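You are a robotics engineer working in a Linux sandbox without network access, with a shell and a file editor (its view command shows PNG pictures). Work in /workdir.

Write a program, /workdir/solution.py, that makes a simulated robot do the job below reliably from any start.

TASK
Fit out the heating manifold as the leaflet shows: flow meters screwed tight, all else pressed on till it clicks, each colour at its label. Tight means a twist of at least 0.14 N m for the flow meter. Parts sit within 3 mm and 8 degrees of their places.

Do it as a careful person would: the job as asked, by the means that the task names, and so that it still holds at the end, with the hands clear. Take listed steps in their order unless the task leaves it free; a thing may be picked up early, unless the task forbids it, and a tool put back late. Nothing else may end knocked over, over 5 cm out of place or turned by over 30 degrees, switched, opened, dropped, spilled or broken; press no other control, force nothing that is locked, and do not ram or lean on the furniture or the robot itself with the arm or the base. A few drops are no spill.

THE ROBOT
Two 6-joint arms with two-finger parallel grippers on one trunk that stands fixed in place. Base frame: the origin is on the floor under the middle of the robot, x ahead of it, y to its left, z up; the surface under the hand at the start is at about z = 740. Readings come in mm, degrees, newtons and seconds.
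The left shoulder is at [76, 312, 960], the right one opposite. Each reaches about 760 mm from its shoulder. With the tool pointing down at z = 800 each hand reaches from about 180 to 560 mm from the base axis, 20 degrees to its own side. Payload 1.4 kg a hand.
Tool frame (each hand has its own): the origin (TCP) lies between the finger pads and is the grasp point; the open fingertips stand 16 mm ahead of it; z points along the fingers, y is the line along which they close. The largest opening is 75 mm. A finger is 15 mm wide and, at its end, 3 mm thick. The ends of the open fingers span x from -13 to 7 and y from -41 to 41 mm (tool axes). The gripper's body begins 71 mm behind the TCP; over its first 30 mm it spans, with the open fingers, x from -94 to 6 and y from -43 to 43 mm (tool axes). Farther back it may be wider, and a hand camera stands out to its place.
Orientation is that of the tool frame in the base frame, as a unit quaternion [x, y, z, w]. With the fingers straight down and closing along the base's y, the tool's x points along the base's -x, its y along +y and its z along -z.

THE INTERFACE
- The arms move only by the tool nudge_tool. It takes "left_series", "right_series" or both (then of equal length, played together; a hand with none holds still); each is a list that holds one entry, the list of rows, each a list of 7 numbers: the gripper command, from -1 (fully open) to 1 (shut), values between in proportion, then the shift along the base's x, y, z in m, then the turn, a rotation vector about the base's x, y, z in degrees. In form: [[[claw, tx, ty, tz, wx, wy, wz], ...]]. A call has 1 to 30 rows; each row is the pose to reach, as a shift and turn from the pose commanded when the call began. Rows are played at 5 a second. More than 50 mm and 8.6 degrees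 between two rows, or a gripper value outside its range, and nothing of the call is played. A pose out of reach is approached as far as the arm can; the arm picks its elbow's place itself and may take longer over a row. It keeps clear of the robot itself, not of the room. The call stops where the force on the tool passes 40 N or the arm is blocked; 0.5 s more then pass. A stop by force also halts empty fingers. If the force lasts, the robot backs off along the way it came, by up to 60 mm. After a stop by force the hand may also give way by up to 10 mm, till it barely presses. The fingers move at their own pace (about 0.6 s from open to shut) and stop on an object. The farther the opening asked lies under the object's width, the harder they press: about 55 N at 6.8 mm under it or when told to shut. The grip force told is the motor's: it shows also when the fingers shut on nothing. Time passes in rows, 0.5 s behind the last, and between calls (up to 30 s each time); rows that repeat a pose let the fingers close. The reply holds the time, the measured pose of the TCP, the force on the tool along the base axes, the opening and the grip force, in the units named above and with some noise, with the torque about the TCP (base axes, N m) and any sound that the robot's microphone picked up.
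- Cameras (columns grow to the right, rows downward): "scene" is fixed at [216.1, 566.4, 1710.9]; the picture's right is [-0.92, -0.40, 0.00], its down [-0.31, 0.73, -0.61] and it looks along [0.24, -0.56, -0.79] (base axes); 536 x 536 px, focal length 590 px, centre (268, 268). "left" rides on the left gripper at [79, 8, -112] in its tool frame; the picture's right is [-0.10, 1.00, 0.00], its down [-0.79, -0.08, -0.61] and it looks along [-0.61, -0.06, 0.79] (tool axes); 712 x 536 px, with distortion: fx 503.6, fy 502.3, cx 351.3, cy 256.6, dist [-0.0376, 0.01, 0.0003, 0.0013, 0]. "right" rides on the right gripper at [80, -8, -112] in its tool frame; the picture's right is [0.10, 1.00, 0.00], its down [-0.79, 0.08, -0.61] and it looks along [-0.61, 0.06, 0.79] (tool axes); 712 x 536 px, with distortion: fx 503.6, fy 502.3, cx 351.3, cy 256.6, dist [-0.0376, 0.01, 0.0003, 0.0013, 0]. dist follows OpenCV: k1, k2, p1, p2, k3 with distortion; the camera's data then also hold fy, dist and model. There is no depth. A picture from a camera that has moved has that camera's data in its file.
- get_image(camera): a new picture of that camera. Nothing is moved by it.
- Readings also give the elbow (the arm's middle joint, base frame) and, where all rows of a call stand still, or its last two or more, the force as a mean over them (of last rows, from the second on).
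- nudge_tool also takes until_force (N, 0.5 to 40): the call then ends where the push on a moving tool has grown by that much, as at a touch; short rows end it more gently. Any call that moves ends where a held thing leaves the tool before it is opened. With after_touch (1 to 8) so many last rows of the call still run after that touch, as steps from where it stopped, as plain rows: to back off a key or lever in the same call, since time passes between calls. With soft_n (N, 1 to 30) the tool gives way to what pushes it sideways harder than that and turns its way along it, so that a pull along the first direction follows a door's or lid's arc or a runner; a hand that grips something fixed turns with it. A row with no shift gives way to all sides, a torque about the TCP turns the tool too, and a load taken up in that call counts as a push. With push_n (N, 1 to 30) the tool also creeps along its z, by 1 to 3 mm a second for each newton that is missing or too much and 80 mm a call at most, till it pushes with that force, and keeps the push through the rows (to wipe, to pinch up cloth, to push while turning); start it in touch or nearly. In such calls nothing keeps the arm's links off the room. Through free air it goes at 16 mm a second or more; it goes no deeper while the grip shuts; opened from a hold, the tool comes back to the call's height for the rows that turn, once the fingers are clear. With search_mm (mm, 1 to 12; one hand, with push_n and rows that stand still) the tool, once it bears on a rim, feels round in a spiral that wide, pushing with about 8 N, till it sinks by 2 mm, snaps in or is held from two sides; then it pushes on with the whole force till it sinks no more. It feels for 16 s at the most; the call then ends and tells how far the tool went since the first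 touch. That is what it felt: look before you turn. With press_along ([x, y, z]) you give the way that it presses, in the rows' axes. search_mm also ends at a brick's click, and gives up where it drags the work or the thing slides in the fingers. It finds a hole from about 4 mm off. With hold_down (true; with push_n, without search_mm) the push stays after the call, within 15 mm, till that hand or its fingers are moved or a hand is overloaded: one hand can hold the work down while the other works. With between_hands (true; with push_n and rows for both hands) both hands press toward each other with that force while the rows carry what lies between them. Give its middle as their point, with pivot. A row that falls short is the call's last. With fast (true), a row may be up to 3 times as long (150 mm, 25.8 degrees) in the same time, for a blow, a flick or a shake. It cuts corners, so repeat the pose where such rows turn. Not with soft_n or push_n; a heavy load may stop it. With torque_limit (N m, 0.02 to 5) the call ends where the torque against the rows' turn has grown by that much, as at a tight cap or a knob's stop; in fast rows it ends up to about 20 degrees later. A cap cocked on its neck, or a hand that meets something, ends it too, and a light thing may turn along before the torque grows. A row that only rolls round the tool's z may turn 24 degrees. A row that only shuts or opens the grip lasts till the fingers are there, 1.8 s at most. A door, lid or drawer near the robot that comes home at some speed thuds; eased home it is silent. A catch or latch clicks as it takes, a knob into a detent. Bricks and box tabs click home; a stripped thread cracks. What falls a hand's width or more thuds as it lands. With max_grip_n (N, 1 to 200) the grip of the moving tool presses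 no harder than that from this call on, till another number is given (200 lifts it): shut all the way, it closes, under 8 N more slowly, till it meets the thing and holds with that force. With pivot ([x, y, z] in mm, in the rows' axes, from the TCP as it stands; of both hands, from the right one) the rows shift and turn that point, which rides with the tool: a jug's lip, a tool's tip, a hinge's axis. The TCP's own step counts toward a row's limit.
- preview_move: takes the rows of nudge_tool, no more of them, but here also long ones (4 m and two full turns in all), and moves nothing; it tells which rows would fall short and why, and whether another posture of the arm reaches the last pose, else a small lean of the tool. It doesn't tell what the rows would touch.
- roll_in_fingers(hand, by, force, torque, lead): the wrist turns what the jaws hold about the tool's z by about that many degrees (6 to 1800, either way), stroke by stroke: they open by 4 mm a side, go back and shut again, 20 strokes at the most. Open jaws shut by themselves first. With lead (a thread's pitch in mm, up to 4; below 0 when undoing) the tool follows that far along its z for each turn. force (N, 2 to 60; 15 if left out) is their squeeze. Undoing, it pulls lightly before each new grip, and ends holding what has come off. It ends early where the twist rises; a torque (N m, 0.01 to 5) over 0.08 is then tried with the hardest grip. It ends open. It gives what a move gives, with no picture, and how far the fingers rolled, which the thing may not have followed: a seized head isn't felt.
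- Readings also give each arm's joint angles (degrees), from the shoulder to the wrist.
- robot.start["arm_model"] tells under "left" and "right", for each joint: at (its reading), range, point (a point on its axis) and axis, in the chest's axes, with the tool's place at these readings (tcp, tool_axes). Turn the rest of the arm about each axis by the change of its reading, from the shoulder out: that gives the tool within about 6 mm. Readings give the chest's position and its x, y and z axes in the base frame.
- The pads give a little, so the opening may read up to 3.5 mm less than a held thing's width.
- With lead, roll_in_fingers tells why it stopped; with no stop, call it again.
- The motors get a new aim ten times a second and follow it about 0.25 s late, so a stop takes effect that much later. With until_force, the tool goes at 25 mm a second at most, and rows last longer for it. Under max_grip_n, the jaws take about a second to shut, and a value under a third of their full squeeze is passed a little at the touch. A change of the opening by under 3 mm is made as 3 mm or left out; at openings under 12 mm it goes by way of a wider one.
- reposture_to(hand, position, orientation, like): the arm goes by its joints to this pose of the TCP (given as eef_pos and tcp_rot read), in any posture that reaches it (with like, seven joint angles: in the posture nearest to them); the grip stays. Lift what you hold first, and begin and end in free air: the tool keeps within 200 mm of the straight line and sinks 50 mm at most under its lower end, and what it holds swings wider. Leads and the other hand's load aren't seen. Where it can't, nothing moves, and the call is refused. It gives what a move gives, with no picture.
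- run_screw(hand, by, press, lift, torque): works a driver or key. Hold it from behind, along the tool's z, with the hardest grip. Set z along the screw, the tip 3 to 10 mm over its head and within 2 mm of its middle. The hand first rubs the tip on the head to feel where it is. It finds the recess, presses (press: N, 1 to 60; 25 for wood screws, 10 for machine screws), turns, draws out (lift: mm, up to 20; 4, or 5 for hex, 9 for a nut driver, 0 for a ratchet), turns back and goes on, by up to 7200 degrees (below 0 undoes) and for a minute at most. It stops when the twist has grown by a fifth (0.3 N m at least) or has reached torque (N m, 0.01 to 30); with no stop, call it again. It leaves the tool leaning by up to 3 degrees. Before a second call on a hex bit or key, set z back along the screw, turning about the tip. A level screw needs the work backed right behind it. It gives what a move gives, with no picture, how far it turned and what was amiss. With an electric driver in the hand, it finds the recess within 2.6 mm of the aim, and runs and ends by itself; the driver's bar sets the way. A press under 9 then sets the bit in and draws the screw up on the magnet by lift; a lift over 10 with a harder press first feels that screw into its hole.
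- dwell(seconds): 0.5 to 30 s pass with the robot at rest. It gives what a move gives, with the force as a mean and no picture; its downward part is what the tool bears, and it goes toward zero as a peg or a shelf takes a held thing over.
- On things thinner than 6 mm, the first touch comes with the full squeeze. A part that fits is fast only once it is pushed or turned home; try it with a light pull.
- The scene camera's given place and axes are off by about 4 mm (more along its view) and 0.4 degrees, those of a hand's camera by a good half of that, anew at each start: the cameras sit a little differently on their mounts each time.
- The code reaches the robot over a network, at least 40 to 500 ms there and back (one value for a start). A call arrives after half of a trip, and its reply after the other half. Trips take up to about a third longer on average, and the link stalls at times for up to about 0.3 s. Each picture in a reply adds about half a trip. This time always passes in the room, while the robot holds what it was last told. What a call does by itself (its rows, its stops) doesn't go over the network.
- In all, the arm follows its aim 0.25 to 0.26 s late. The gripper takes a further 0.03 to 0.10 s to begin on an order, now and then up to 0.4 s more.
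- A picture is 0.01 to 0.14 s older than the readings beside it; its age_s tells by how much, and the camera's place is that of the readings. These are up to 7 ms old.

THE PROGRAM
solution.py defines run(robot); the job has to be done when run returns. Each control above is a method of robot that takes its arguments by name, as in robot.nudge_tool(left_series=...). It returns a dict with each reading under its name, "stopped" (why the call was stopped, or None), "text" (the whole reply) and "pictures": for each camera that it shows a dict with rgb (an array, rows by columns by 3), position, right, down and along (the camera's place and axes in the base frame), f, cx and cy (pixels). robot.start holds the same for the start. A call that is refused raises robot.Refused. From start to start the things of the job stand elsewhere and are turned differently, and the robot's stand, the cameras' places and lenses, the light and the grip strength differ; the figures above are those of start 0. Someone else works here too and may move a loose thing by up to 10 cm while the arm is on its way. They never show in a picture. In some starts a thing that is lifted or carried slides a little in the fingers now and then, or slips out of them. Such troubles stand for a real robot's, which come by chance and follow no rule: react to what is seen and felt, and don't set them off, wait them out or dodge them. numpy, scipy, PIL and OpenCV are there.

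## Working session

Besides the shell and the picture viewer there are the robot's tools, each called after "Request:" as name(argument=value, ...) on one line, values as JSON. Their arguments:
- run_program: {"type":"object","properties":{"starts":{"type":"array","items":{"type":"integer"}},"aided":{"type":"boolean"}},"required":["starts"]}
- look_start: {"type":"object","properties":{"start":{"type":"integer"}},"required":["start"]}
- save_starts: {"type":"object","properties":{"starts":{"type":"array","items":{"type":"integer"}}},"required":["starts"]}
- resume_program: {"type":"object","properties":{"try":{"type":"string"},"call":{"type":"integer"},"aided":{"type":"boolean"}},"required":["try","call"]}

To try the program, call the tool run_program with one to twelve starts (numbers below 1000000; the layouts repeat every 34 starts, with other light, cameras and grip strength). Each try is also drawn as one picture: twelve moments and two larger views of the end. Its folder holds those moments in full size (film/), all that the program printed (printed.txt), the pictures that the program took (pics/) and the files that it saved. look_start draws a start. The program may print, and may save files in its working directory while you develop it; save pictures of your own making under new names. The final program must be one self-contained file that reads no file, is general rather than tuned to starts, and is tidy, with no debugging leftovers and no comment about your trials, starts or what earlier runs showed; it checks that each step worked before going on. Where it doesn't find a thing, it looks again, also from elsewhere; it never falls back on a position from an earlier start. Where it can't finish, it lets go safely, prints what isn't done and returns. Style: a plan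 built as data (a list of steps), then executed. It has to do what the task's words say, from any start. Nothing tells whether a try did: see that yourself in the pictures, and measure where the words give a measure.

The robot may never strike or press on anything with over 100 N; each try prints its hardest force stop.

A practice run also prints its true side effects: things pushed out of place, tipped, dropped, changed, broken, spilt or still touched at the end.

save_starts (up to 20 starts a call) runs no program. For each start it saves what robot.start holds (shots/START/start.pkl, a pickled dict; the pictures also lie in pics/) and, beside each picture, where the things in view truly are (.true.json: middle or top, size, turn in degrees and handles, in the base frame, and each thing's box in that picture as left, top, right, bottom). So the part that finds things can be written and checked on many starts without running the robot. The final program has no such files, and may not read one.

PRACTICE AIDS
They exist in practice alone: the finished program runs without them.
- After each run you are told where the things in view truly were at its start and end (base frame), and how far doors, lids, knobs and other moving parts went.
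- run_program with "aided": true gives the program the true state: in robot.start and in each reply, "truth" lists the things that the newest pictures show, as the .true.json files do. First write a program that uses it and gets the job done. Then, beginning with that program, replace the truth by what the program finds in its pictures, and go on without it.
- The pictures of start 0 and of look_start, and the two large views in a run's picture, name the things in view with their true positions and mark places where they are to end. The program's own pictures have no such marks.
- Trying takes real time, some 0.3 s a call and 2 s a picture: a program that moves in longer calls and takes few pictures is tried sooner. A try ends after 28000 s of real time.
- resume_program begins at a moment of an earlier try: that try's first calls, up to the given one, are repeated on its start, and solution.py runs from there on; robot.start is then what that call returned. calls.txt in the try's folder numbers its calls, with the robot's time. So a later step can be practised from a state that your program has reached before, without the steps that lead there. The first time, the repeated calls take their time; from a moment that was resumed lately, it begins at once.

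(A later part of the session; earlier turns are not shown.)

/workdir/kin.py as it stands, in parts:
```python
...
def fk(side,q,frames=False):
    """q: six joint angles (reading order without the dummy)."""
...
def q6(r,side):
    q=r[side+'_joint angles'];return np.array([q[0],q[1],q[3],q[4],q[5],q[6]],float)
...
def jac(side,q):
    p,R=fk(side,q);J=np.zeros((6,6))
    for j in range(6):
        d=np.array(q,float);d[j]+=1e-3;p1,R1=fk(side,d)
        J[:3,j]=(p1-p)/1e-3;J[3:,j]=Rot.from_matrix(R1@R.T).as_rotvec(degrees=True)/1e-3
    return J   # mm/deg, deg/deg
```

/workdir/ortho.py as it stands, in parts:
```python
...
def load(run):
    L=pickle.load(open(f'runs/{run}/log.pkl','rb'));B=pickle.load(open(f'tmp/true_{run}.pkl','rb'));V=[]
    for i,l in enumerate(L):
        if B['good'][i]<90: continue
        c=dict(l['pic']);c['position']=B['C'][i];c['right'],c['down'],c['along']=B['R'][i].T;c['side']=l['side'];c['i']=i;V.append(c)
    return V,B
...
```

```bash
cd /workdir && ls && ls src runs tmp | head -100 && cat src/a_geometry.py
```

```text
anchor.py
ba.py
errfit.py
errfit2.py
exp1.py
fitman.py
kin.py
layouts.py
montage.py
ortho.py
pics
runs
sfm.py
shots
solution.py
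src
start0
tmp
runs:
002_start1
004_start0
005_start0
005_start1
005_start3
006_start0

src:
a_geometry.py

tmp:
a.png
ba_005_start0.pkl
ba_005_start1.pkl
ba_005_start3.pkl
layouts.pkl
m0.png
m1.png
m2.png
mask.png
obs_005_start0.npy
obs_005_start1.npy
obs_005_start3.npy
plan.pkl
true_005_start0.pkl
true_005_start1.pkl
true_005_start3.pkl
"""Fits out the heating manifold as its leaflet shows.

Lengths are in mm, angles in degrees, forces in N and torques in N m.  A pose
is a 4 x 4 matrix.  The "world" is the base frame as the hand cameras find it.
"""
import itertools
from dataclasses import dataclass, field

import cv2
import numpy as np
from scipy.optimize import least_squares, linear_sum_assignment
from scipy.spatial import ConvexHull
from scipy.spatial.transform import Rotation

TABLE = 740.0
UP = np.array([0.0, 0.0, 1.0])


class Trouble(Exception):
    """Something did not go as planned."""


# ---------------------------------------------------------------- geometry

def spin(axis, angle):
    """Rotation matrix about the x (0), y (1) or z (2) axis."""
    c, s = np.cos(np.radians(angle)), np.sin(np.radians(angle))
    i, j = (axis + 1) % 3, (axis + 2) % 3
    m = np.eye(3)
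    m[i, i], m[i, j], m[j, i], m[j, j] = c, -s, s, c
    return m


def pose(position=(0, 0, 0), rotation=None):
    m = np.eye(4)
    m[:3, 3] = position
    if rotation is not None:
        m[:3, :3] = rotation
    return m


def inverse(m):
    return pose(-m[:3, :3].T @ m[:3, 3], m[:3, :3].T)


def apply(m, points):
    return np.asarray(points, float) @ m[:3, :3].T + m[:3, 3]


def shifted(m, shift):
    return pose(m[:3, 3] + shift, m[:3, :3])


def raised(m, height):
    return shifted(m, height * UP)


def turn_matrix(turn):
    return cv2.Rodrigues(np.radians(np.asarray(turn, float)))[0]


def turn_vector(rotation):
    return Rotation.from_matrix(rotation).as_rotvec(degrees=True)


def moved(m, step):
    """The pose shifted by step[:3] and turned about its origin by step[3:]."""
    return pose(m[:3, 3] + step[:3], turn_matrix(step[3:6]) @ m[:3, :3])


def step_between(a, b):
    """The step for which moved(a, step) is b."""
    return np.r_[b[:3, 3] - a[:3, 3], turn_vector(b[:3, :3] @ a[:3, :3].T)]


def upright(position, yaw=0.0):
    return pose(position, spin(2, yaw))


def yaw_of(m):
    return np.degrees(np.arctan2(m[1, 0], m[0, 0]))


def tilt_of(m):
    return np.degrees(np.arccos(np.clip(m[2, 2], -1, 1)))


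def wrap(angle, period=360.0):
    return (angle + period / 2) % period - period / 2


def unit(v):
    return v / (np.linalg.norm(v, axis=-1, keepdims=True) + 1e-12)


def gap_xy(a, b):
    """Distance between two poses as seen from above."""
    return np.linalg.norm(a[:2, 3] - b[:2, 3])


def hand_axes(yaw, lean):
    """Tool axes: fingers down, closing level, tips leaning ahead along yaw."""
    return spin(2, yaw) @ spin(1, 180 - lean)


def ring(radius, z, count):
    a = np.arange(count) * 2 * np.pi / count
    return np.c_[radius * np.cos(a), radius * np.sin(a), np.full(count, z)]


FACES = 18


def solid(corners):
    """A convex solid, as FACES half-spaces: rows (n, d) with n.x + d <= 0."""
    planes = ConvexHull(np.asarray(corners, float)).equations
    planes = planes[np.unique(planes.round(4), axis=0, return_index=True)[1]]
    return np.resize(planes, (FACES, 4))


def block(xs, ys, zs):
    return solid(list(itertools.product(xs, ys, zs)))


def frustum(r0, z0, r1, z1):
    return solid(np.r_[ring(r0, z0, FACES - 2), ring(r1, z1, FACES - 2)])


def placed(solids, m):
    return np.asarray(solids) @ inverse(m)


def heights_over(solids, points):
    """Signed distance of each point from each face: solids x faces x points."""
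    return solids[..., :3] @ points.T + solids[..., 3:]


def clearance(solids, points):
    """About the least distance between the points and the solids."""
    middle = points.mean(0, keepdims=True)
    reach = np.linalg.norm(points - middle, axis=1).max()
    near = solids[heights_over(solids, middle).max(1)[:, 0] < reach + 30]
    return heights_over(near, points).max(1).min(initial=30.0)


def hidden(solids, points, eye, swell=-0.3):
    """Which points lie behind one of the solids, as seen from the eye."""
    here = heights_over(solids, points) - swell
    there = heights_over(solids, eye[None]) - swell
    crossing = here / (here - there + 1e-9)
    enter = np.where(here > 0, np.where(there > 0, 2.0, crossing), 0.0).max(1)
    leave = np.where((there > 0) & (here <= 0), crossing, 1.0).min(1)
    return (enter < leave).any(0)
```

```bash
cd /workdir && cat kin.py && cat exp1.py
```

```text
import numpy as np
from scipy.spatial.transform import Rotation as Rot
def rot(axis,deg): return Rot.from_rotvec(np.asarray(axis,float)*np.radians(deg)).as_matrix()
DOWN=np.diag([-1.,1,-1])
def orient(yaw=0,pitch=0,roll=0):
    return Rot.from_euler('ZYX',[yaw,-pitch,roll],degrees=True).as_matrix()@DOWN
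def fk_model(m,q):
    p=np.array(m['tcp'],float);R=np.array(m['tool_axes']).T
    for i in range(6,-1,-1):
        a=np.array(m['axis'][i])
        if not a.any(): continue
        Q=rot(a/np.linalg.norm(a),q[i]-m['at'][i]);c=np.array(m['point'][i])
        p=c+Q@(p-c);R=Q@R
    return p,R
def zero_model(m):
    out=[]
    for j in range(7):
        p=np.array(m['point'][j],float);ax=np.array(m['axis'][j],float)
        for i in range(j-1,-1,-1):
            a=np.array(m['axis'][i])
            if not a.any(): continue
            Q=rot(a/np.linalg.norm(a),-m['at'][i]);c=np.array(m['point'][i])
            p=c+Q@(p-c);ax=Q@ax
        out.append((p,ax))
    return out,fk_model(m,np.zeros(7))

def Ry(d): return rot([0,1,0],d)
def Rz(d): return rot([0,0,1],d)
def Rx(d): return rot([1,0,0],d)
def fk(side,q,frames=False):
    """q: six joint angles (reading order without the dummy)."""
    s=1 if side=='left' else -1
    R=Rz(-s*q[0]);p=np.array([60,300*s,960.])+R@[20,0,0];F=[p]
    R=R@Ry(q[1]);p=p+R@[0,0,264];F.append(p)
    R=R@Ry(q[2]);p=p+R@[-60,0,245];F.append(p)
    R=R@Ry(q[3]);p=p+R@[0,0,74];F.append(p)
    R=R@Rx(-s*(q[4]-90))@Rz(-s*q[5]*1.0)
    p=p+R@[44.0,0,166.3]
    return (p,R,F) if frames else (p,R)
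def q6(r,side):
    q=r[side+'_joint angles'];return np.array([q[0],q[1],q[3],q[4],q[5],q[6]],float)
def project(c,P):
    X=(np.atleast_2d(P)-c['position'])@np.c_[c['right'],c['down'],c['along']]
    x,y=X[:,0]/X[:,2],X[:,1]/X[:,2]
    if 'dist' in c:
        k1,k2,p1,p2,k3=c['dist'];r2=x*x+y*y;m=1+k1*r2+k2*r2*r2
        x,y=x*m+2*p1*x*y+p2*(r2+2*x*x),y*m+p1*(r2+2*y*y)+2*p2*x*y
    return np.c_[c['cx']+c['f']*x,c['cy']+c.get('fy',c['f'])*y]
LO=np.array([-148,-88,14,-88,2,-118.]);HI=np.array([173,118,175,88,178,118.])
def ik(side,p,R):
    s=1 if side=='left' else -1
    w=np.asarray(p,float)-R@[44.0,0,166.3]-[60,300*s,960.]
    a=np.degrees(np.arctan2(w[1],w[0]))
    e=Rot.from_matrix(Rz(-a)@R).as_euler('YXZ',degrees=True)
    t=e[0]%360
    r=np.hypot(w[0],w[1])-20-74*np.sin(np.radians(t));h=w[2]-74*np.cos(np.radians(t))
    d=np.hypot(r,h);l2=np.hypot(60,245)
    c=(d*d-264**2-l2**2)/(2*264*l2)
    if abs(c)>1: return None
    b=np.arccos(c)
    q2=np.degrees(np.arctan2(r,h)-np.arctan2(l2*np.sin(b),264+l2*np.cos(b)))
    q3=np.degrees(b+np.arctan2(60,245))
    q=np.array([-s*a,q2,q3,t-q2-q3,90-s*e[1],-s*e[2]])
    return q if (q>=LO).all() and (q<=HI).all() else None
def jac(side,q):
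    p,R=fk(side,q);J=np.zeros((6,6))
    for j in range(6):
        d=np.array(q,float);d[j]+=1e-3;p1,R1=fk(side,d)
        J[:3,j]=(p1-p)/1e-3;J[3:,j]=Rot.from_matrix(R1@R.T).as_rotvec(degrees=True)/1e-3
    return J   # mm/deg, deg/deg
import pickle
class Arm:
    def __init__(s,robot,side):
        s.r=robot;s.side=side;s.q=q6(robot.start,side);s.g=-1;s.home=s.q.copy()
    def play(s,Q,**kw):
        while Q:
            p0,R0=fk(s.side,s.q);rows=[]
            for x in Q[:30]:
                p,R=fk(s.side,x);rows.append([s.g,*((p-p0)/1000),*Rot.from_matrix(R@R0.T).as_rotvec(degrees=True)])
            r=s.r.nudge_tool(**{s.side+'_series':[rows]},**kw);s.q=np.array(Q[:30][-1]);Q=Q[30:]
        r=dict(r);LOG.append(dict(tag=TAG[0],side=s.side,cmd=s.q.copy(),r=r))
        return r
    def goq(s,q,hold=2,**kw):
        q=np.array(q,float);p0,R0=fk(s.side,s.q);p1,R1=fk(s.side,q)
        n=int(max(1,np.ceil(np.linalg.norm(p1-p0)/30),np.ceil(abs(q-s.q).max()/4),np.ceil(np.degrees(Rot.from_matrix(R1@R0.T).magnitude())/6)))
        return s.play([s.q+(q-s.q)*k/n for k in range(1,n+1)]+[q]*hold,**kw)
    def go(s,p,R,**kw): return s.goq(ik(s.side,p,R),**kw)
LOG=[];TAG=['']
def run(robot):
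    L=Arm(robot,'left');R=Arm(robot,'right');pics=[]
    def snap(A):
        r=A.goq(A.q);pics.append(dict(side=A.side,r=r,pic=robot.get_image(camera=A.side)['pictures'][A.side]))
    R.go([330,-210,960],orient(90,40))
    for g in(-1,0,1):
        L.g=g
        for yaw,pitch in([(0,0),(-90,0),(50,0),(-45,0)] if g!=0 else [(0,0)]):
            L.go([330,60,950],orient(yaw,pitch));snap(R)
    R.goq(R.home)
    TAG[0]='step'
    L.go([400,100,900],orient(-20,20));q=L.q.copy()
    for d in [.2]*6+[-.2]*18+[.1]*34:
        q=q+d;L.goq(q,hold=0)
    TAG[0]='dwell'
    for k in range(4): r=robot.dwell(seconds=3);LOG.append(dict(tag='dwell',side='left',cmd=L.q.copy(),r=dict(r)))
    for pitch in(10,35):
        TAG[0]=f'press{pitch}';P=np.array([370,130,790.]);O=orient(-25,pitch)
        L.go(P+[0,0,60],O);L.go(P,O)
        for z in range(780,690,-8): r=L.go([370,130,z],O)
        for z in range(700,800,16): r=L.go([370,130,z],O)
    TAG[0]='until';r=L.go([370,130,720],O,until_force=5);print(r['text'])
    r=L.goq(L.q);print(r['left_eef_pos'],r['left_mean force'])
    TAG[0]='push';r=L.play([L.q]*20,push_n=20,press_along=[0,0,-1]);print(r['text'][:700])
    r=L.goq(L.q);print(r['left_eef_pos'],r['left_mean force'])
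    TAG[0]='repos';r=robot.reposture_to(hand='left',position=[370,130,850],orientation=list(Rot.from_matrix(O).as_quat()));print(r['text'][:500])
    pickle.dump((LOG,pics),open('log.pkl','wb'))
```

```bash
cd /workdir && cat fitman.py && cat errfit.py && cat errfit2.py && cat ortho.py && cat layouts.py
```

```text
import sys;sys.path.insert(0,'src')
from a_geometry import *
from ortho import load,MASK
import kin,pickle
np.set_printoptions(precision=2,suppress=True,linewidth=190)
# parameters
P0=dict(xr=31.8,xf=-68.2,zr=820,zf=784,wl=23,hl=8,wr=22,hr=11,yl=142.5,pitch=55,
 tr_z=852,tr_ro=10,tr_ri=5,tf_z=816,vr_z=852,vf_z=816,v_ro=13,v_ri=9,p_z=816,p_ro=13,p_ri=9,b_z=851,b_r=13.5,pin_r=2,pin_z=851.5,yt=142.5,yv=-137.5,xb=50,xa=-50,p_base=802,b_base=838,b_ro=15,top_r=838,top_f=802)
names=list(P0)
def model(v):
    p=dict(zip(names,v));G={}
    def rect(x,y,z,w,h):
        t=np.linspace(-.8,.8,9);t2=np.linspace(-.7,.7,5);o=[]
        for s in(-1,1):
            o+=[(x,y+w*a,z+s*h,0,1,0) for a in t]+[(x,y+s*w,z+h*a,0,0,1) for a in t2]
        return np.array(o)
    def circ(x,y,z,r,n=24):
        c=ring(1,0,n);return np.c_[c*r+[x,y,z],np.cross(UP,c)]
    ys=np.array([1.5,.5,-.5,-1.5])*p['pitch']
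    G['ret']=rect(p['xr'],p['yl'],p['zr'],p['wl'],p['hl']);G['flow']=rect(p['xf'],p['yl'],p['zf'],p['wl'],p['hl'])
    G['room']=np.vstack([rect(p['xr'],y,p['zr'],p['wr'],p['hr']) for y in ys])
    for k in('ro','ri'):
        G['tr'+k]=circ(p['xb'],p['yt'],p['tr_z'],p['tr_'+k]);G['tf'+k]=circ(p['xa'],p['yt'],p['tf_z'],p['tr_'+k])
        G['vr'+k]=circ(p['xb'],p['yv'],p['vr_z'],p['v_'+k]);G['vf'+k]=circ(p['xa'],p['yv'],p['vf_z'],p['v_'+k])
        G['p'+k]=np.vstack([circ(p['xa'],y,p['p_z'],p['p_'+k]) for y in ys])
    G['boss']=np.vstack([circ(p['xb'],y,p['b_z'],p['b_r']) for y in ys]);G['pin']=np.vstack([circ(p['xb'],y,p['pin_z'],p['pin_r'],8) for y in ys])
    G['pbase']=np.vstack([circ(p['xa'],y,p['p_base'],p['p_ro']) for y in ys]);G['bbase']=np.vstack([circ(p['xb'],y,p['b_base'],p['b_ro']) for y in ys])
    return np.vstack(list(G.values())),np.concatenate([[k]*len(g) for k,g in G.items()])
S=np.array([block((-68,-32),(-160,175),(766,801)),block((32,68),(-160,175),(802,837))]+[placed(frustum(r,z-14,r,z-1),pose((x,y,0))) for x,z in((-50,815),(50,851)) for y,r in((142.5,10),(82.5,13),(27.5,13),(-27.5,13),(-82.5,13),(-137.5,13))])
def match(img,uv,n,R):
    s=np.arange(-R-1,R+1.1,.5);t=n[:,::-1]*[1,-1]
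    g=sum(cv2.remap(img,(uv[:,None]+s[:,None]*n[:,None]+k*t[:,None]).astype(np.float32),None,cv2.INTER_LINEAR) for k in(-1,0,1))/3
    d=np.linalg.norm(g[:,3:]-g[:,:-3],axis=2);s=(s[3:]+s[:-3])/2
    pk=(d[:,1:-1]>=d[:,2:])&(d[:,1:-1]>=d[:,:-2]);sc=pk*d[:,1:-1]*np.exp(-.5*(s[1:-1]/R)**2);i=sc.argmax(1)+1;a=np.arange(len(uv))
    off=s[i]+.25*(d[a,i-1]-d[a,i+1])/(d[a,i-1]+d[a,i+1]-2*d[a,i]-1e-6)
    return off,d[a,i]*pk.any(1)
for run,x0 in(('005_start0',[534.1,-77.5]),('005_start1',None),('005_start3',None)):
    V,B=load(run);X=B['X']
    for c in V: c['img']=cv2.GaussianBlur(c['rgb'].astype(np.float32),(0,0),.7)
    v=np.array([P0[k] for k in names],float)
    if x0 is None:
        x0=pickle.load(open('tmp/layouts.pkl','rb'))[int(run[-1])][:2]
        Q=X[(abs(X[:,0]-x0[0]-32)<25)&(abs(X[:,1]-x0[1])<160)&(abs(X[:,2]-822)<14)];x0=[np.median(Q[:,0])-32,x0[1]]
    M=pose((*x0,0));D=np.zeros((len(V),6))
    for it,R in enumerate([14,14,10,8,5,3,2,2,2]):
        E,lab=model(v);O=[]
        for k,c in enumerate(V):
            Mk=moved(M@pose((0,0,820)),D[k])@pose((0,0,-820));eye=apply(inverse(Mk),c['position']);Pw=apply(Mk,E[:,:3]);uv=kin.project(c,Pw);tt=unit(kin.project(c,apply(Mk,E[:,:3]+E[:,3:]*.1))-uv);n=tt[:,::-1]*[1,-1]
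            d=Pw-c['position'];ok=(unit(d)@c['along']>.6)&(cv2.remap(MASK[c['side']],uv[None].astype(np.float32),None,0)[0]>0)&~hidden(S,E[:,:3],eye)&(uv>5).all(1)&(uv[:,0]<706)
            ok&=~np.isin(lab,['ret','flow','room'])|(unit(eye-E[:,:3])[:,0]<-.25)
            if it<4: ok&=np.isin(lab,['ret','flow','room'])
            if ok.sum()<40: continue
            off,st=match(c['img'],uv[ok],n[ok],R);g=st>12;i=np.flatnonzero(ok)[g]
            O.append((k,i,n[i],(uv[i]*n[i]).sum(1)+off[g]))
        def res(M,E,D):
            return np.concatenate([(kin.project(V[k],apply(moved(M@pose((0,0,820)),D[k]),E[i,:3]-[0,0,820]))*n).sum(1)-t for k,i,n,t in O])
        Mx=lambda x:moved(M@pose((0,0,820)),x)@pose((0,0,-820))
        if it<5:
            r=least_squares(lambda x:res(Mx(x),E,D),np.zeros(6),loss='cauchy',f_scale=R/4);M=Mx(r.x)
        else:
            w=np.array([100 if k in('xb','zr','xr') else .3 for k in names]);v0=np.array([P0[k] for k in names])
            r=least_squares(lambda x:np.r_[res(Mx(x[:6]),model(x[6:])[0],D),(x[6:]-v0)*w],np.r_[np.zeros(6),v],loss='cauchy',f_scale=.4,max_nfev=12);M=Mx(r.x[:6]);v=r.x[6:]
    e=res(M,model(v)[0],D);L=np.concatenate([lab[i] for k,i,n,t in O])
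    print(run,apply(M,[0,0,820]),turn_vector(M[:3,:3]),{k:round(float(x),1) for k,x in zip(names,v)});print({str(k):round(float(np.median(abs(e[L==k]))),2) for k in dict.fromkeys(lab)})
import pickle,numpy as np,sys
from kin import *
from scipy.optimize import least_squares
np.set_printoptions(precision=2,suppress=True,linewidth=190,floatmode='fixed')
def grav(side,q):
    s=1 if side=='left' else -1
    p,R,F=fk(side,q,True);a=Rz(-s*q[0])@[0,1,0];t=q[1]+q[2]+q[3]
    a5=Rz(-s*q[0])@Ry(t)@[-s,0,0];a6=-s*R[:,2];hand=F[3]+R@[10,0,60]
    M=[(1.4,(F[0]+F[1])/2,1),(1.0,(F[1]+F[2])/2,2),(.45,F[2],2),(.4,F[3],3),(.8,hand,5)]
    out=[0]
    for j,(ax,o) in enumerate([(a,F[0]),(a,F[1]),(a,F[2]),(a5,F[3]),(a6,F[3])],1):
        out.append(sum(ax@np.cross(c-o,[0,0,-9.81e-3*m]) for m,c,k in M if k>=j))
    return np.array(out)
if __name__=='__main__':
 for run in ['005_start0','005_start1','005_start3']:
  L=pickle.load(open(f'runs/{run}/log.pkl','rb'));B=pickle.load(open(f'tmp/true_{run}.pkl','rb'))
  for side in('left','right'):
    I=[i for i,l in enumerate(L) if l['side']==side and B['good'][i]>100]
    D=[]
    for i in I:
        c=L[i]['pic'];q=q6(L[i]['r'],side);p,R=fk(side,q);Rc=np.c_[c['right'],c['down'],c['along']]
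        cov=B['cov'][i]*4+np.diag([.3**2]*3+[.0008**2]*3);W=np.linalg.cholesky(np.linalg.inv(cov)).T
        D.append((q,R.T@(c['position']-p),R.T@Rc,B['C'][i],B['R'][i],np.clip((q-L[i]['cmd'])/[.2,.7,.6,.5,.5,.5],-1,1),grav(side,q),W))
    def res(x,raw=False):
        o=[]
        for q,pc,Rc,C,Rt,lag,g,W in D:
            dq=x[:6]+x[18:24]*lag+x[24:30]*(g-[0,5,4,0,0,0])+x[30:36]*np.tanh(g/[1,1,1,.05,.05,.02])
            p,R=fk(side,q+dq);p=p+R@(pc+x[6:9])+x[12:15];R=R@Rot.from_rotvec(x[9:12],degrees=True).as_matrix()@Rc
            Q=Rot.from_rotvec(x[15:18],degrees=True).as_matrix();c0=np.array([450,0,950]);p=c0+Q@(p-c0)*(1+x[36]/100);R=Q@R
            e=np.r_[p-C,Rot.from_matrix(R@Rt.T).as_rotvec()];o.append(e*[1,1,1,57,57,57] if raw else W@e)
        if raw: return np.array(o)
        return np.r_[np.ravel(o),x[:3]/.5,x[6:9]/1.5,x[9:12]/.2,x[15:18]/.3,x[18:30]/.5,x[30:36]/[.01,.01,.01,.5,.5,.5]]
    r=least_squares(res,np.zeros(37),loss='soft_l1');x=r.x
    print(run,side,len(I),'offs',x[:6],'cam',x[6:12],'base',x[12:18],'scale',x[36].round(2),'\n   lag',x[18:24],'flex',x[25:30],'sign',x[33:36],'\n   res',res(x,True).std(0))
import pickle,numpy as np,sys
from kin import *
from errfit import grav
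from scipy.optimize import least_squares
np.set_printoptions(precision=2,suppress=True,linewidth=190,floatmode='fixed')
KP=np.radians([80,80,80,10,10,10])
for run in ['005_start0','005_start1','005_start3']:
  L=pickle.load(open(f'runs/{run}/log.pkl','rb'));B=pickle.load(open(f'tmp/true_{run}.pkl','rb'))
  for side in('left','right'):
    I=[i for i,l in enumerate(L) if l['side']==side and B['good'][i]>130]
    D=[]
    for i in I:
        c=L[i]['pic'];q=q6(L[i]['r'],side);Rc=np.c_[c['right'],c['down'],c['along']];Rc=Rot.from_matrix(Rc).as_matrix()
        D.append([q,c['position'],Rc])
    # mean mount, then sharpen the joint readings by the camera pose
    pm=np.mean([fk(side,q)[1].T@(p-fk(side,q)[0]) for q,p,_ in D],0);Rm=Rot.from_matrix([fk(side,q)[1].T@Rc for q,_,Rc in D]).mean().as_matrix()
    D2=[]
    for i,(q,pc,Rc) in zip(I,D):
        def f(x):
            p,R=fk(side,x);return np.r_[(p+R@pm-pc)/.1,Rot.from_matrix(R@Rm@Rc.T).as_rotvec(degrees=True)/.03,(x-q)/.04]
        q=least_squares(f,q).x
        cov=B['cov'][i]*4+np.diag([.15**2]*3+[.0004**2]*3);W=np.linalg.cholesky(np.linalg.inv(cov)).T
        D2.append((q,B['C'][i],B['R'][i],KP*(q-L[i]['cmd']),grav(side,q),W))
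    def res(x,raw=False):
        o=[]
        for q,C,Rt,lag,g,W in D2:
            t=g*[1,1,1,1,x[37],x[38]]+lag
            dq=x[:6]+x[24:30]*(t-[0,5,4,0,0,0])+x[30:36]*np.tanh(t/np.exp(x[18:24])/[.2,.2,.2,.1,.1,.1])*[1,0,0,1,1,1]
            p,R=fk(side,q+dq);p=p+R@(pm+x[6:9])+x[12:15];R=R@Rot.from_rotvec(x[9:12],degrees=True).as_matrix()@Rm
            Q=Rot.from_rotvec(x[15:18],degrees=True).as_matrix();c0=np.array([450,0,950]);p=c0+Q@(p-c0)*(1+x[36]/100);R=Q@R
            e=np.r_[p-C,Rot.from_matrix(R@Rt.T).as_rotvec()];o.append(e*[1,1,1,57,57,57] if raw else W@e)
        if raw: return np.array(o)
        return np.r_[np.ravel(o),x[:3]/.5,x[6:9]/1.5,x[9:12]/.2,x[15:18]/1,x[18:24]/1,(x[24:30]-[.04,.04,.04,.33,.33,.33])/[.01,.02,.02,.1,.1,.1],x[30:36]/.3,(x[37:39]-1)/.5]
    x=np.zeros(39);x[37:]=1;x[30:36]=.1
    r=least_squares(res,x,loss='soft_l1');x=r.x
    print(run,side,len(I),'base',x[12:18],'tau0',np.exp(x[18:24])[[0,3,4,5]]*[.2,.1,.1,.1],'g',x[37:],'\n   flex',x[24:30],'play',x[30:36],'res',res(x,True).std(0))
import pickle,cv2,numpy as np,sys
from kin import *
def load(run):
    L=pickle.load(open(f'runs/{run}/log.pkl','rb'));B=pickle.load(open(f'tmp/true_{run}.pkl','rb'));V=[]
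    for i,l in enumerate(L):
        if B['good'][i]<90: continue
        c=dict(l['pic']);c['position']=B['C'][i];c['right'],c['down'],c['along']=B['R'][i].T;c['side']=l['side'];c['i']=i;V.append(c)
    return V,B
M=cv2.imread('tmp/mask.png',0);MASK={'left':M[:,:712],'right':M[:,712:]}
def ortho(V,o,ex,ey,w,h,s=4,mincos=.35):
    o,ex,ey=map(np.array,(o,ex,ey));g=np.mgrid[0:h*s,0:w*s]/s;P=o+g[1][...,None]*ex+g[0][...,None]*ey;n=np.cross(ey,ex)
    S=[];Ws=[]
    for c in V:
        u=project(c,P.reshape(-1,3)).reshape(h*s,w*s,2).astype(np.float32);d=c['position']-P;r=np.linalg.norm(d,axis=2)
        ok=(cv2.remap(MASK[c['side']],u,None,0)>0)&((d@n)/r>mincos)&(-(d@c['along'])/r>.6)&(r<330)
        im=cv2.remap(c['rgb'],u,None,cv2.INTER_CUBIC).astype(np.float16);im[~ok]=np.nan
        if ok.any(): S.append(im)
    import warnings;warnings.simplefilter('ignore')
    return np.nan_to_num(np.nanmedian(np.array(S),0)).astype(np.uint8)[...,::-1].copy()
def grid(im,s,x0,dx,y0,dy,step=20):
    for k in range(0,im.shape[1]//s+1,step):
        cv2.line(im,(k*s,0),(k*s,8),(0,255,255),1);cv2.putText(im,str(x0+dx*k),(k*s+2,18),0,.4,(0,255,255),1)
    for k in range(0,im.shape[0]//s+1,step):
        cv2.line(im,(0,k*s),(8,k*s),(0,255,255),1);cv2.putText(im,str(y0+dy*k),(10,k*s+4),0,.4,(0,255,255),1)
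    return im
import pickle,numpy as np,cv2
from kin import *
from scipy.optimize import minimize
P=np.array([(x+dx,y,z+dz) for x,z in((-50,784),(50,820)) for y in np.arange(-158,172,6) for dx,dz in((-12,16),(0,18),(12,16),(0,0))])
Pv=np.array([(x,y,z) for x,z in((-50,784),(50,820)) for y in list(np.arange(182,235,6))+[-185,-195]])
out={}
for s in range(34):
    c=pickle.load(open(f'shots/{s}/start.pkl','rb'))['pictures']['scene'];h=cv2.cvtColor(c['rgb'],cv2.COLOR_RGB2HSV)
    br=((h[...,0]>12)&(h[...,0]<32)&(h[...,1]>150)&(h[...,2]>35)).astype(np.float32);tb=((h[...,0]>80)&(h[...,0]<125)&(h[...,1]>15)).astype(np.float32)
    def sc(x,m):
        def S(P,m):
            u=project(c,P@Rz(x[2]).T+[x[0],x[1],0]).astype(np.float32);return cv2.remap(m,u[None],None,cv2.INTER_LINEAR).sum()
        return -S(P,m[0])+4*S(Pv,m[1])
    m=[cv2.GaussianBlur(br-tb,(0,0),2.5),cv2.GaussianBlur(br,(0,0),1.5)]
    x=min(((x,y,a) for x in range(470,620,15) for y in range(-200,30,20) for a in range(-12,13,4)),key=lambda x:sc(x,m))
    x=minimize(sc,x,args=(m,),method='Nelder-Mead',options=dict(initial_simplex=np.array(x)+np.r_[np.zeros((1,3)),np.diag([8,8,2.])])).x
    out[s]=x
print({s:x.round().astype(int).tolist() for s,x in out.items()});pickle.dump(out,open('tmp/layouts.pkl','wb'))
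```

View /workdir/start0/pics/000_scene.png

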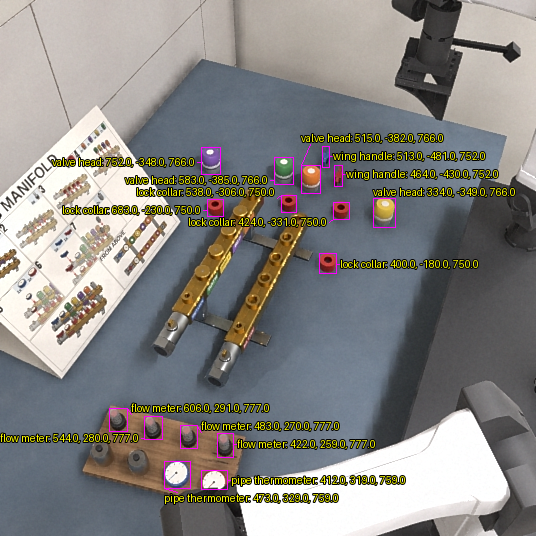

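```bash
cd /workdir && cat montage.py; ls runs/005_start0 runs/005_start0/pics | head -30; python -c "
import pickle
L=pickle.load(open('runs/005_start0/log.pkl','rb'))
import numpy as np
from kin import *
for i,l in enumerate(L):
    p,R=fk(l['side'],q6(l['r'],l['side']))
    print(i,l['side'][0],p.round().astype(int).tolist(),int(np.degrees(np.arctan2(R[1,1],R[0,1]))-90),int(np.degrees(np.arccos(-R[2,2]))),end=' | ')
"; cat shots/0/pics/*scene*.true.json | head -c 1500
```

```text
import pickle, numpy as np, cv2
for k in range(3):
    ims=[]
    for s in range(k*12,k*12+12):
        if s<34:
            d=pickle.load(open(f'shots/{s}/start.pkl','rb'))
            im=d['pictures']['scene']['rgb'][...,::-1].copy()
            print(s,d['pictures']['scene']['position'],d['pictures']['scene']['f'],im.shape,d['left_eef_pos'],d['right_eef_pos'])
            im=cv2.resize(im,(500,500),interpolation=cv2.INTER_AREA)
            cv2.putText(im,str(s),(5,25),0,1,(0,255,255),2)
        else: im=np.zeros((500,500,3),np.uint8)
        ims.append(im)
    cv2.imwrite(f'tmp/m{k}.png',np.vstack([np.hstack(ims[i*4:i*4+4]) for i in range(3)]))
runs/005_start0:
calls.txt
film
film.png
log.pkl
pics
printed.txt
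solution.py

runs/005_start0/pics:
000_left.json
000_left.png
000_right.json
000_right.png
000_scene.json
000_scene.png
002_left.json
002_left.png
005_left.json
005_left.png
007_left.json
007_left.png
009_left.json
009_left.png
012_left.json
012_left.png
014_left.json
014_left.png
017_left.json
017_left.png
0 l [464, 293, 904] -61 20 | 1 l [523, 331, 900] -64 31 | 2 l [522, 217, 933] -74 23 | 3 l [497, 85, 905] -77 12 | 4 l [457, 117, 972] -68 8 | 5 l [492, 128, 910] -49 11 | 6 l [517, 217, 898] -33 12 | 7 l [534, 244, 939] -12 18 | 8 l [490, 156, 916] -18 13 | 9 l [439, 89, 936] -28 12 | 10 l [445, 93, 946] -35 8 | 11 l [481, 193, 958] -29 17 | 12 l [431, 136, 947] -51 24 | 13 l [473, 226, 893] -44 14 | 14 l [436, 294, 939] -44 20 | 15 l [467, 273, 935] -34 30 | 16 l [454, 237, 897] -45 29 | 17 l [437, 196, 896] -55 33 | 18 l [447, 80, 898] -53 32 | 19 l [487, 178, 895] -35 32 | 20 l [407, 283, 924] -15 21 | 21 l [488, 245, 923] -1 33 | 22 l [525, 171, 905] 1 34 | 23 l [516, 91, 899] -3 32 | 24 l [435, -34, 902] -23 34 | 25 l [432, 77, 897] -27 25 | 26 l [434, 152, 905] -32 19 | 27 l [483, 25, 911] -30 31 | 28 l [453, 94, 912] -7 15 | 29 l [520, 225, 934] 29 23 | 30 l [480, 62, 899] 15 23 | 31 l [388, -49, 941] 7 18 | 32 l [399, -64, 923] 5 24 | 33 l [399, -14, 957] 0 10 | 34 l [462, 114, 881] 22 10 | 35 l [369, 58, 949] 8 20 | 36 l [415, -23, 917] 5 33 | 37 l [437, 207, 918] 20 30 | 38 l [410, 138, 893] 12 32 | 39 l [401, 214, 920] 28 36 | 40 l [387, 210, 938] 1 28 | 41 l [390, 231, 941] 0 23 | 42 l [366, -24, 952] 30 22 | 43 l [529, 186, 896] 0 13 | 44 l [550, 203, 938] -54 20 | 45 r [401, -394, 974] 23 12 | 46 r [492, -400, 931] 34 31 | 47 r [530, -331, 903] 60 31 | 48 r [575, -263, 901] 72 28 | 49 r [577, -261, 906] 73 28 | 50 r [570, -323, 925] 51 25 | 51 r [540, -201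, 961] 76 14 | 52 r [497, -101, 959] 79 11 | 53 r [485, -146, 902] 56 11 | 54 r [514, -72, 926] 65 22 | 55 r [511, -129, 942] 59 26 | 56 r [432, -153, 923] 40 16 | 57 r [437, -93, 931] 32 29 | 58 r [475, -220, 902] -1 21 | 59 r [470, -284, 905] -9 26 | 60 r [474, -312, 916] -15 29 | 61 r [462, -322, 908] -24 32 | 62 r [443, -268, 894] -10 32 | 63 r [423, -168, 908] -11 31 | 64 r [382, -75, 899] 18 30 | 65 r [424, -145, 897] 17 33 | 66 r [449, -247, 925] 17 32 | 67 r [452, -155, 900] 8 25 | 68 r [438, -184, 944] 0 13 | 69 r [502, -278, 951] -25 25 | 70 r [487, -304, 937] -28 12 | 71 r [514, -306, 907] -5 16 | 72 r [559, -231, 893] 20 20 | 73 r [562, -288, 896] 18 21 | 74 r [549, -364, 900] 24 23 | 75 r [538, -270, 916] 6 14 | 76 r [471, -322, 913] -3 2 | 77 r [430, -230, 949] 8 5 | 78 r [411, -189, 948] 24 13 | 79 r [524, -62, 903] 31 24 | 80 r [465, -102, 925] 24 12 | 81 r [454, 12, 918] -2 23 | 82 r [448, 18, 943] -20 24 | 83 r [444, -2, 942] -25 26 | 84 r [491, -251, 919] -39 23 | 85 r [466, -225, 881] -43 29 | 86 r [412, -95, 926] -19 31 | 87 r [553, -154, 892] 32 33 | 88 r [482, -381, 946] 36 25 | 89 r [476, -447, 956] 71 19 | {"time_s": 0.0, "things": [{"name": "flow meter", "centre": [422.0, 259.0, 777.0], "size": [26.0, 25.0, 60.0], "yaw": -80.0, "tilt": 0, "foot_top_z": [747.0, 807.0], "box": [217, 433, 233, 457]}, {"name": "flow meter", "centre": [483.0, 270.0, 777.0], "size": [26.0, 25.0, 60.0], "yaw": -80.0, "tilt": 0, "foot_top_z": [747.0, 807.0], "box": [180, 425, 197, 448]}, {"name": "flow meter", "centre": [544.0, 280.0, 777.0], "size": [26.0, 25.0, 60.0], "yaw": -80.0, "tilt": 0, "foot_top_z": [747.0, 807.0], "box": [144, 416, 162, 439]}, {"name": "flow meter", "centre": [606.0, 291.0, 777.0], "size": [26.0, 25.0, 60.0], "yaw": -80.0, "tilt": 0, "foot_top_z":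 [747.0, 807.0], "box": [109, 408, 127, 431]}, {"name": "lock collar", "centre": [400.0, -180.0, 750.0], "size": [34.0, 34.0, 21.0], "yaw": -90.0, "tilt": 0, "foot_top_z": [740.0, 761.0], "box": [319, 253, 336, 273]}, {"name": "lock collar", "centre": [424.0, -331.0, 750.0], "size": [34.0, 34.0, 21.0], "yaw": -72.0, "tilt": 0, "foot_top_z": [740.0, 761.0], "box": [333, 202, 349, 219]}, {"name": "lock collar", "centre": [683.0, -230.0, 750.0], "size": [34.0, 34.0, 21.0], "yaw": -86.0, "tilt": 0, "foot_top_z": [740.0, 761.0], "box": [207, 199, 223, 216]}, {"name": "lock collar", "centre": [538.0, -306.0, 750.0], "size": [34.0, 34.0, 21.0], "yaw": -100.0, "tilt": 0, "foot_top_z": [740.0, 761.0], "box": [281, 195, 296, 212]}, {"name": "valve head", "centre": [583.0, -385.0, 766.0], "size": [42.0, 41.0, 52.0], "yaw": -91.0, "tilt": 0, "f
```

```bash
cd /workdir && python -c "
import pickle,cv2,numpy as np
L=pickle.load(open('runs/005_start0/log.pkl','rb'))
im=[L[i]['pic']['rgb'][...,::-1] for i in (7,22,73,46)]
cv2.imwrite('tmp/a.png',np.vstack([np.hstack(im[:2]),np.hstack(im[2:])]))
"
```

```text
(no output)
```

View /workdir/tmp/a.png

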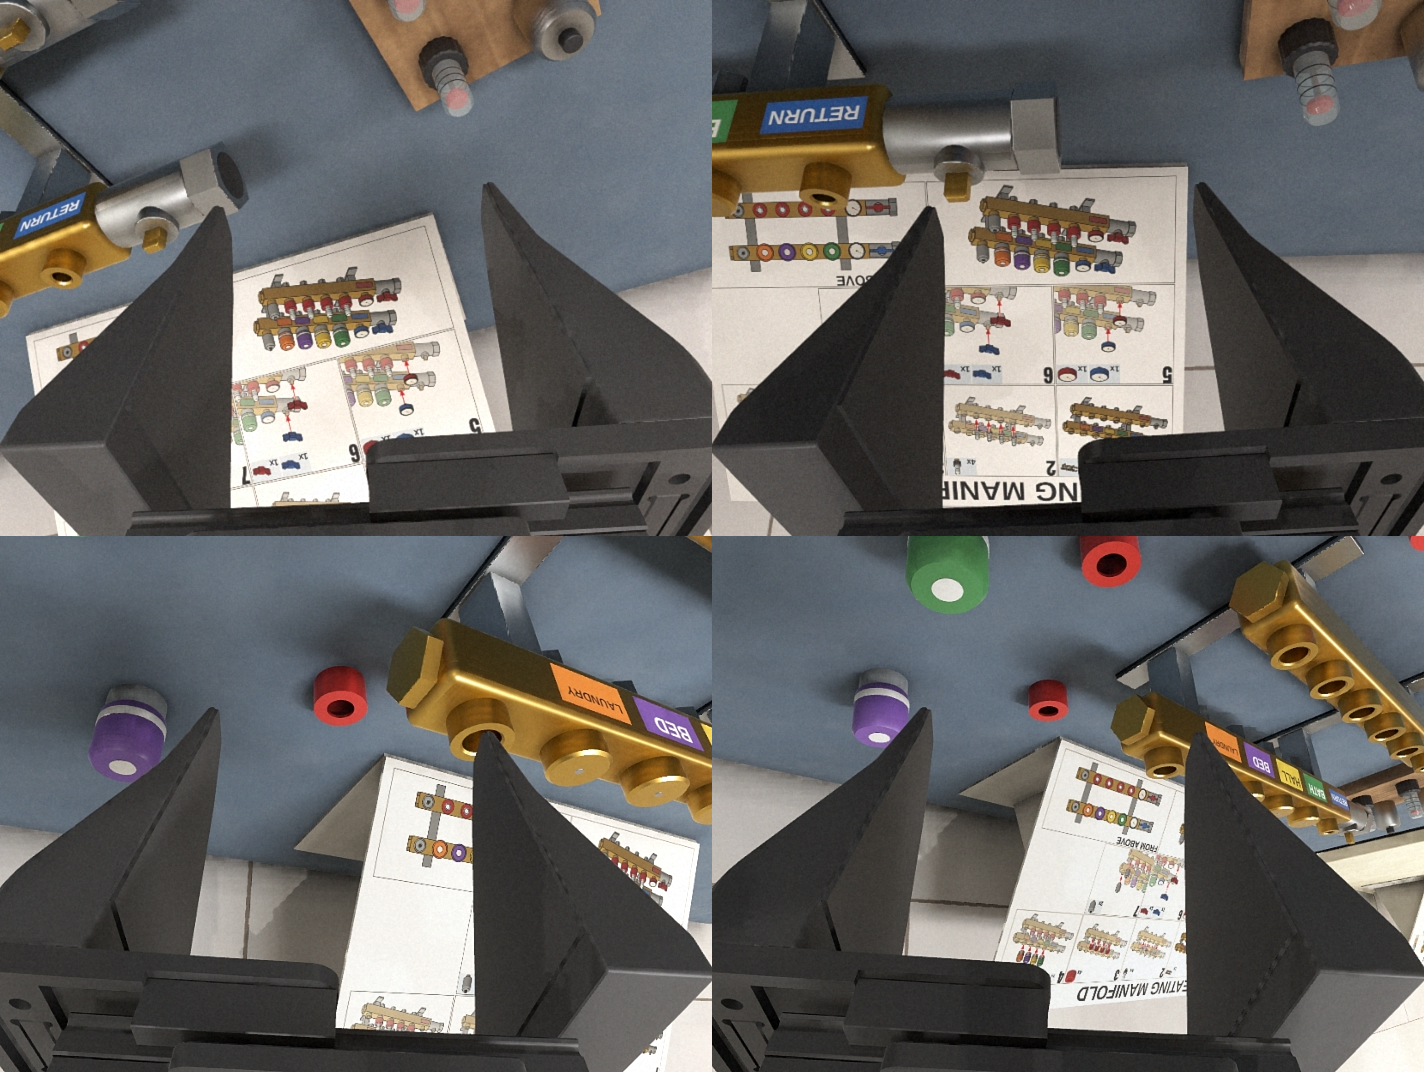

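```bash
cd /workdir && cat > tmp/t1.py <<'E'
import pickle,numpy as np,sys
sys.path.insert(0,'.')
from kin import *
np.set_printoptions(precision=2,suppress=True,linewidth=190,floatmode='fixed')
LOG,pics=pickle.load(open('runs/006_start0/log.pkl','rb'))
KP=np.array([80,80,80,10,10,10.])
S=[l for l in LOG if l['tag']=='step']
q0=S[0]['cmd']
for l in S[::1]:
    q=q6(l['r'],'left');J=jac('left',q);Jm=np.r_[J[:3]*180/np.pi/1000,J[3:]]
    tau=Jm.T@np.r_[l['r']['left_ft_force'],l['r']['left_ft_torque']]
    print((l['cmd']-q0)[0].round(1),(q-q0).round(1),'| est lag - lag',np.degrees(tau/KP)-(q-l['cmd']),'| fk',fk('left',q)[0]-l['r']['left_eef_pos']) if S.index(l)%2==0 else 0
print(S[3]['r']['text'])
print(pics[0]['pic']['right'],pics[0]['pic']['position'],pics[0]['pic'].keys())
E
python tmp/t1.py
```

```text
0.0 [ 0.10  1.30 -0.70  0.80 -0.70 -0.50] | est lag - lag [ 0.17 -1.61  0.01 -4.57 -0.26  0.91] | fk [0.37 0.18 0.34]Traceback (most recent call last):
  File "/workdir/tmp/t1.py", line 12, in <module>
    print((l['cmd']-q0)[0].round(1),(q-q0).round(1),'| est lag - lag',np.degrees(tau/KP)-(q-l['cmd']),'| fk',fk('left',q)[0]-l['r']['left_eef_pos']) if S.index(l)%2==0 else 0
                                                                                                                                                        ~~~~~~~^^^
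ValueError: The truth value of an array with more than one element is ambiguous. Use a.any() or a.all()
```

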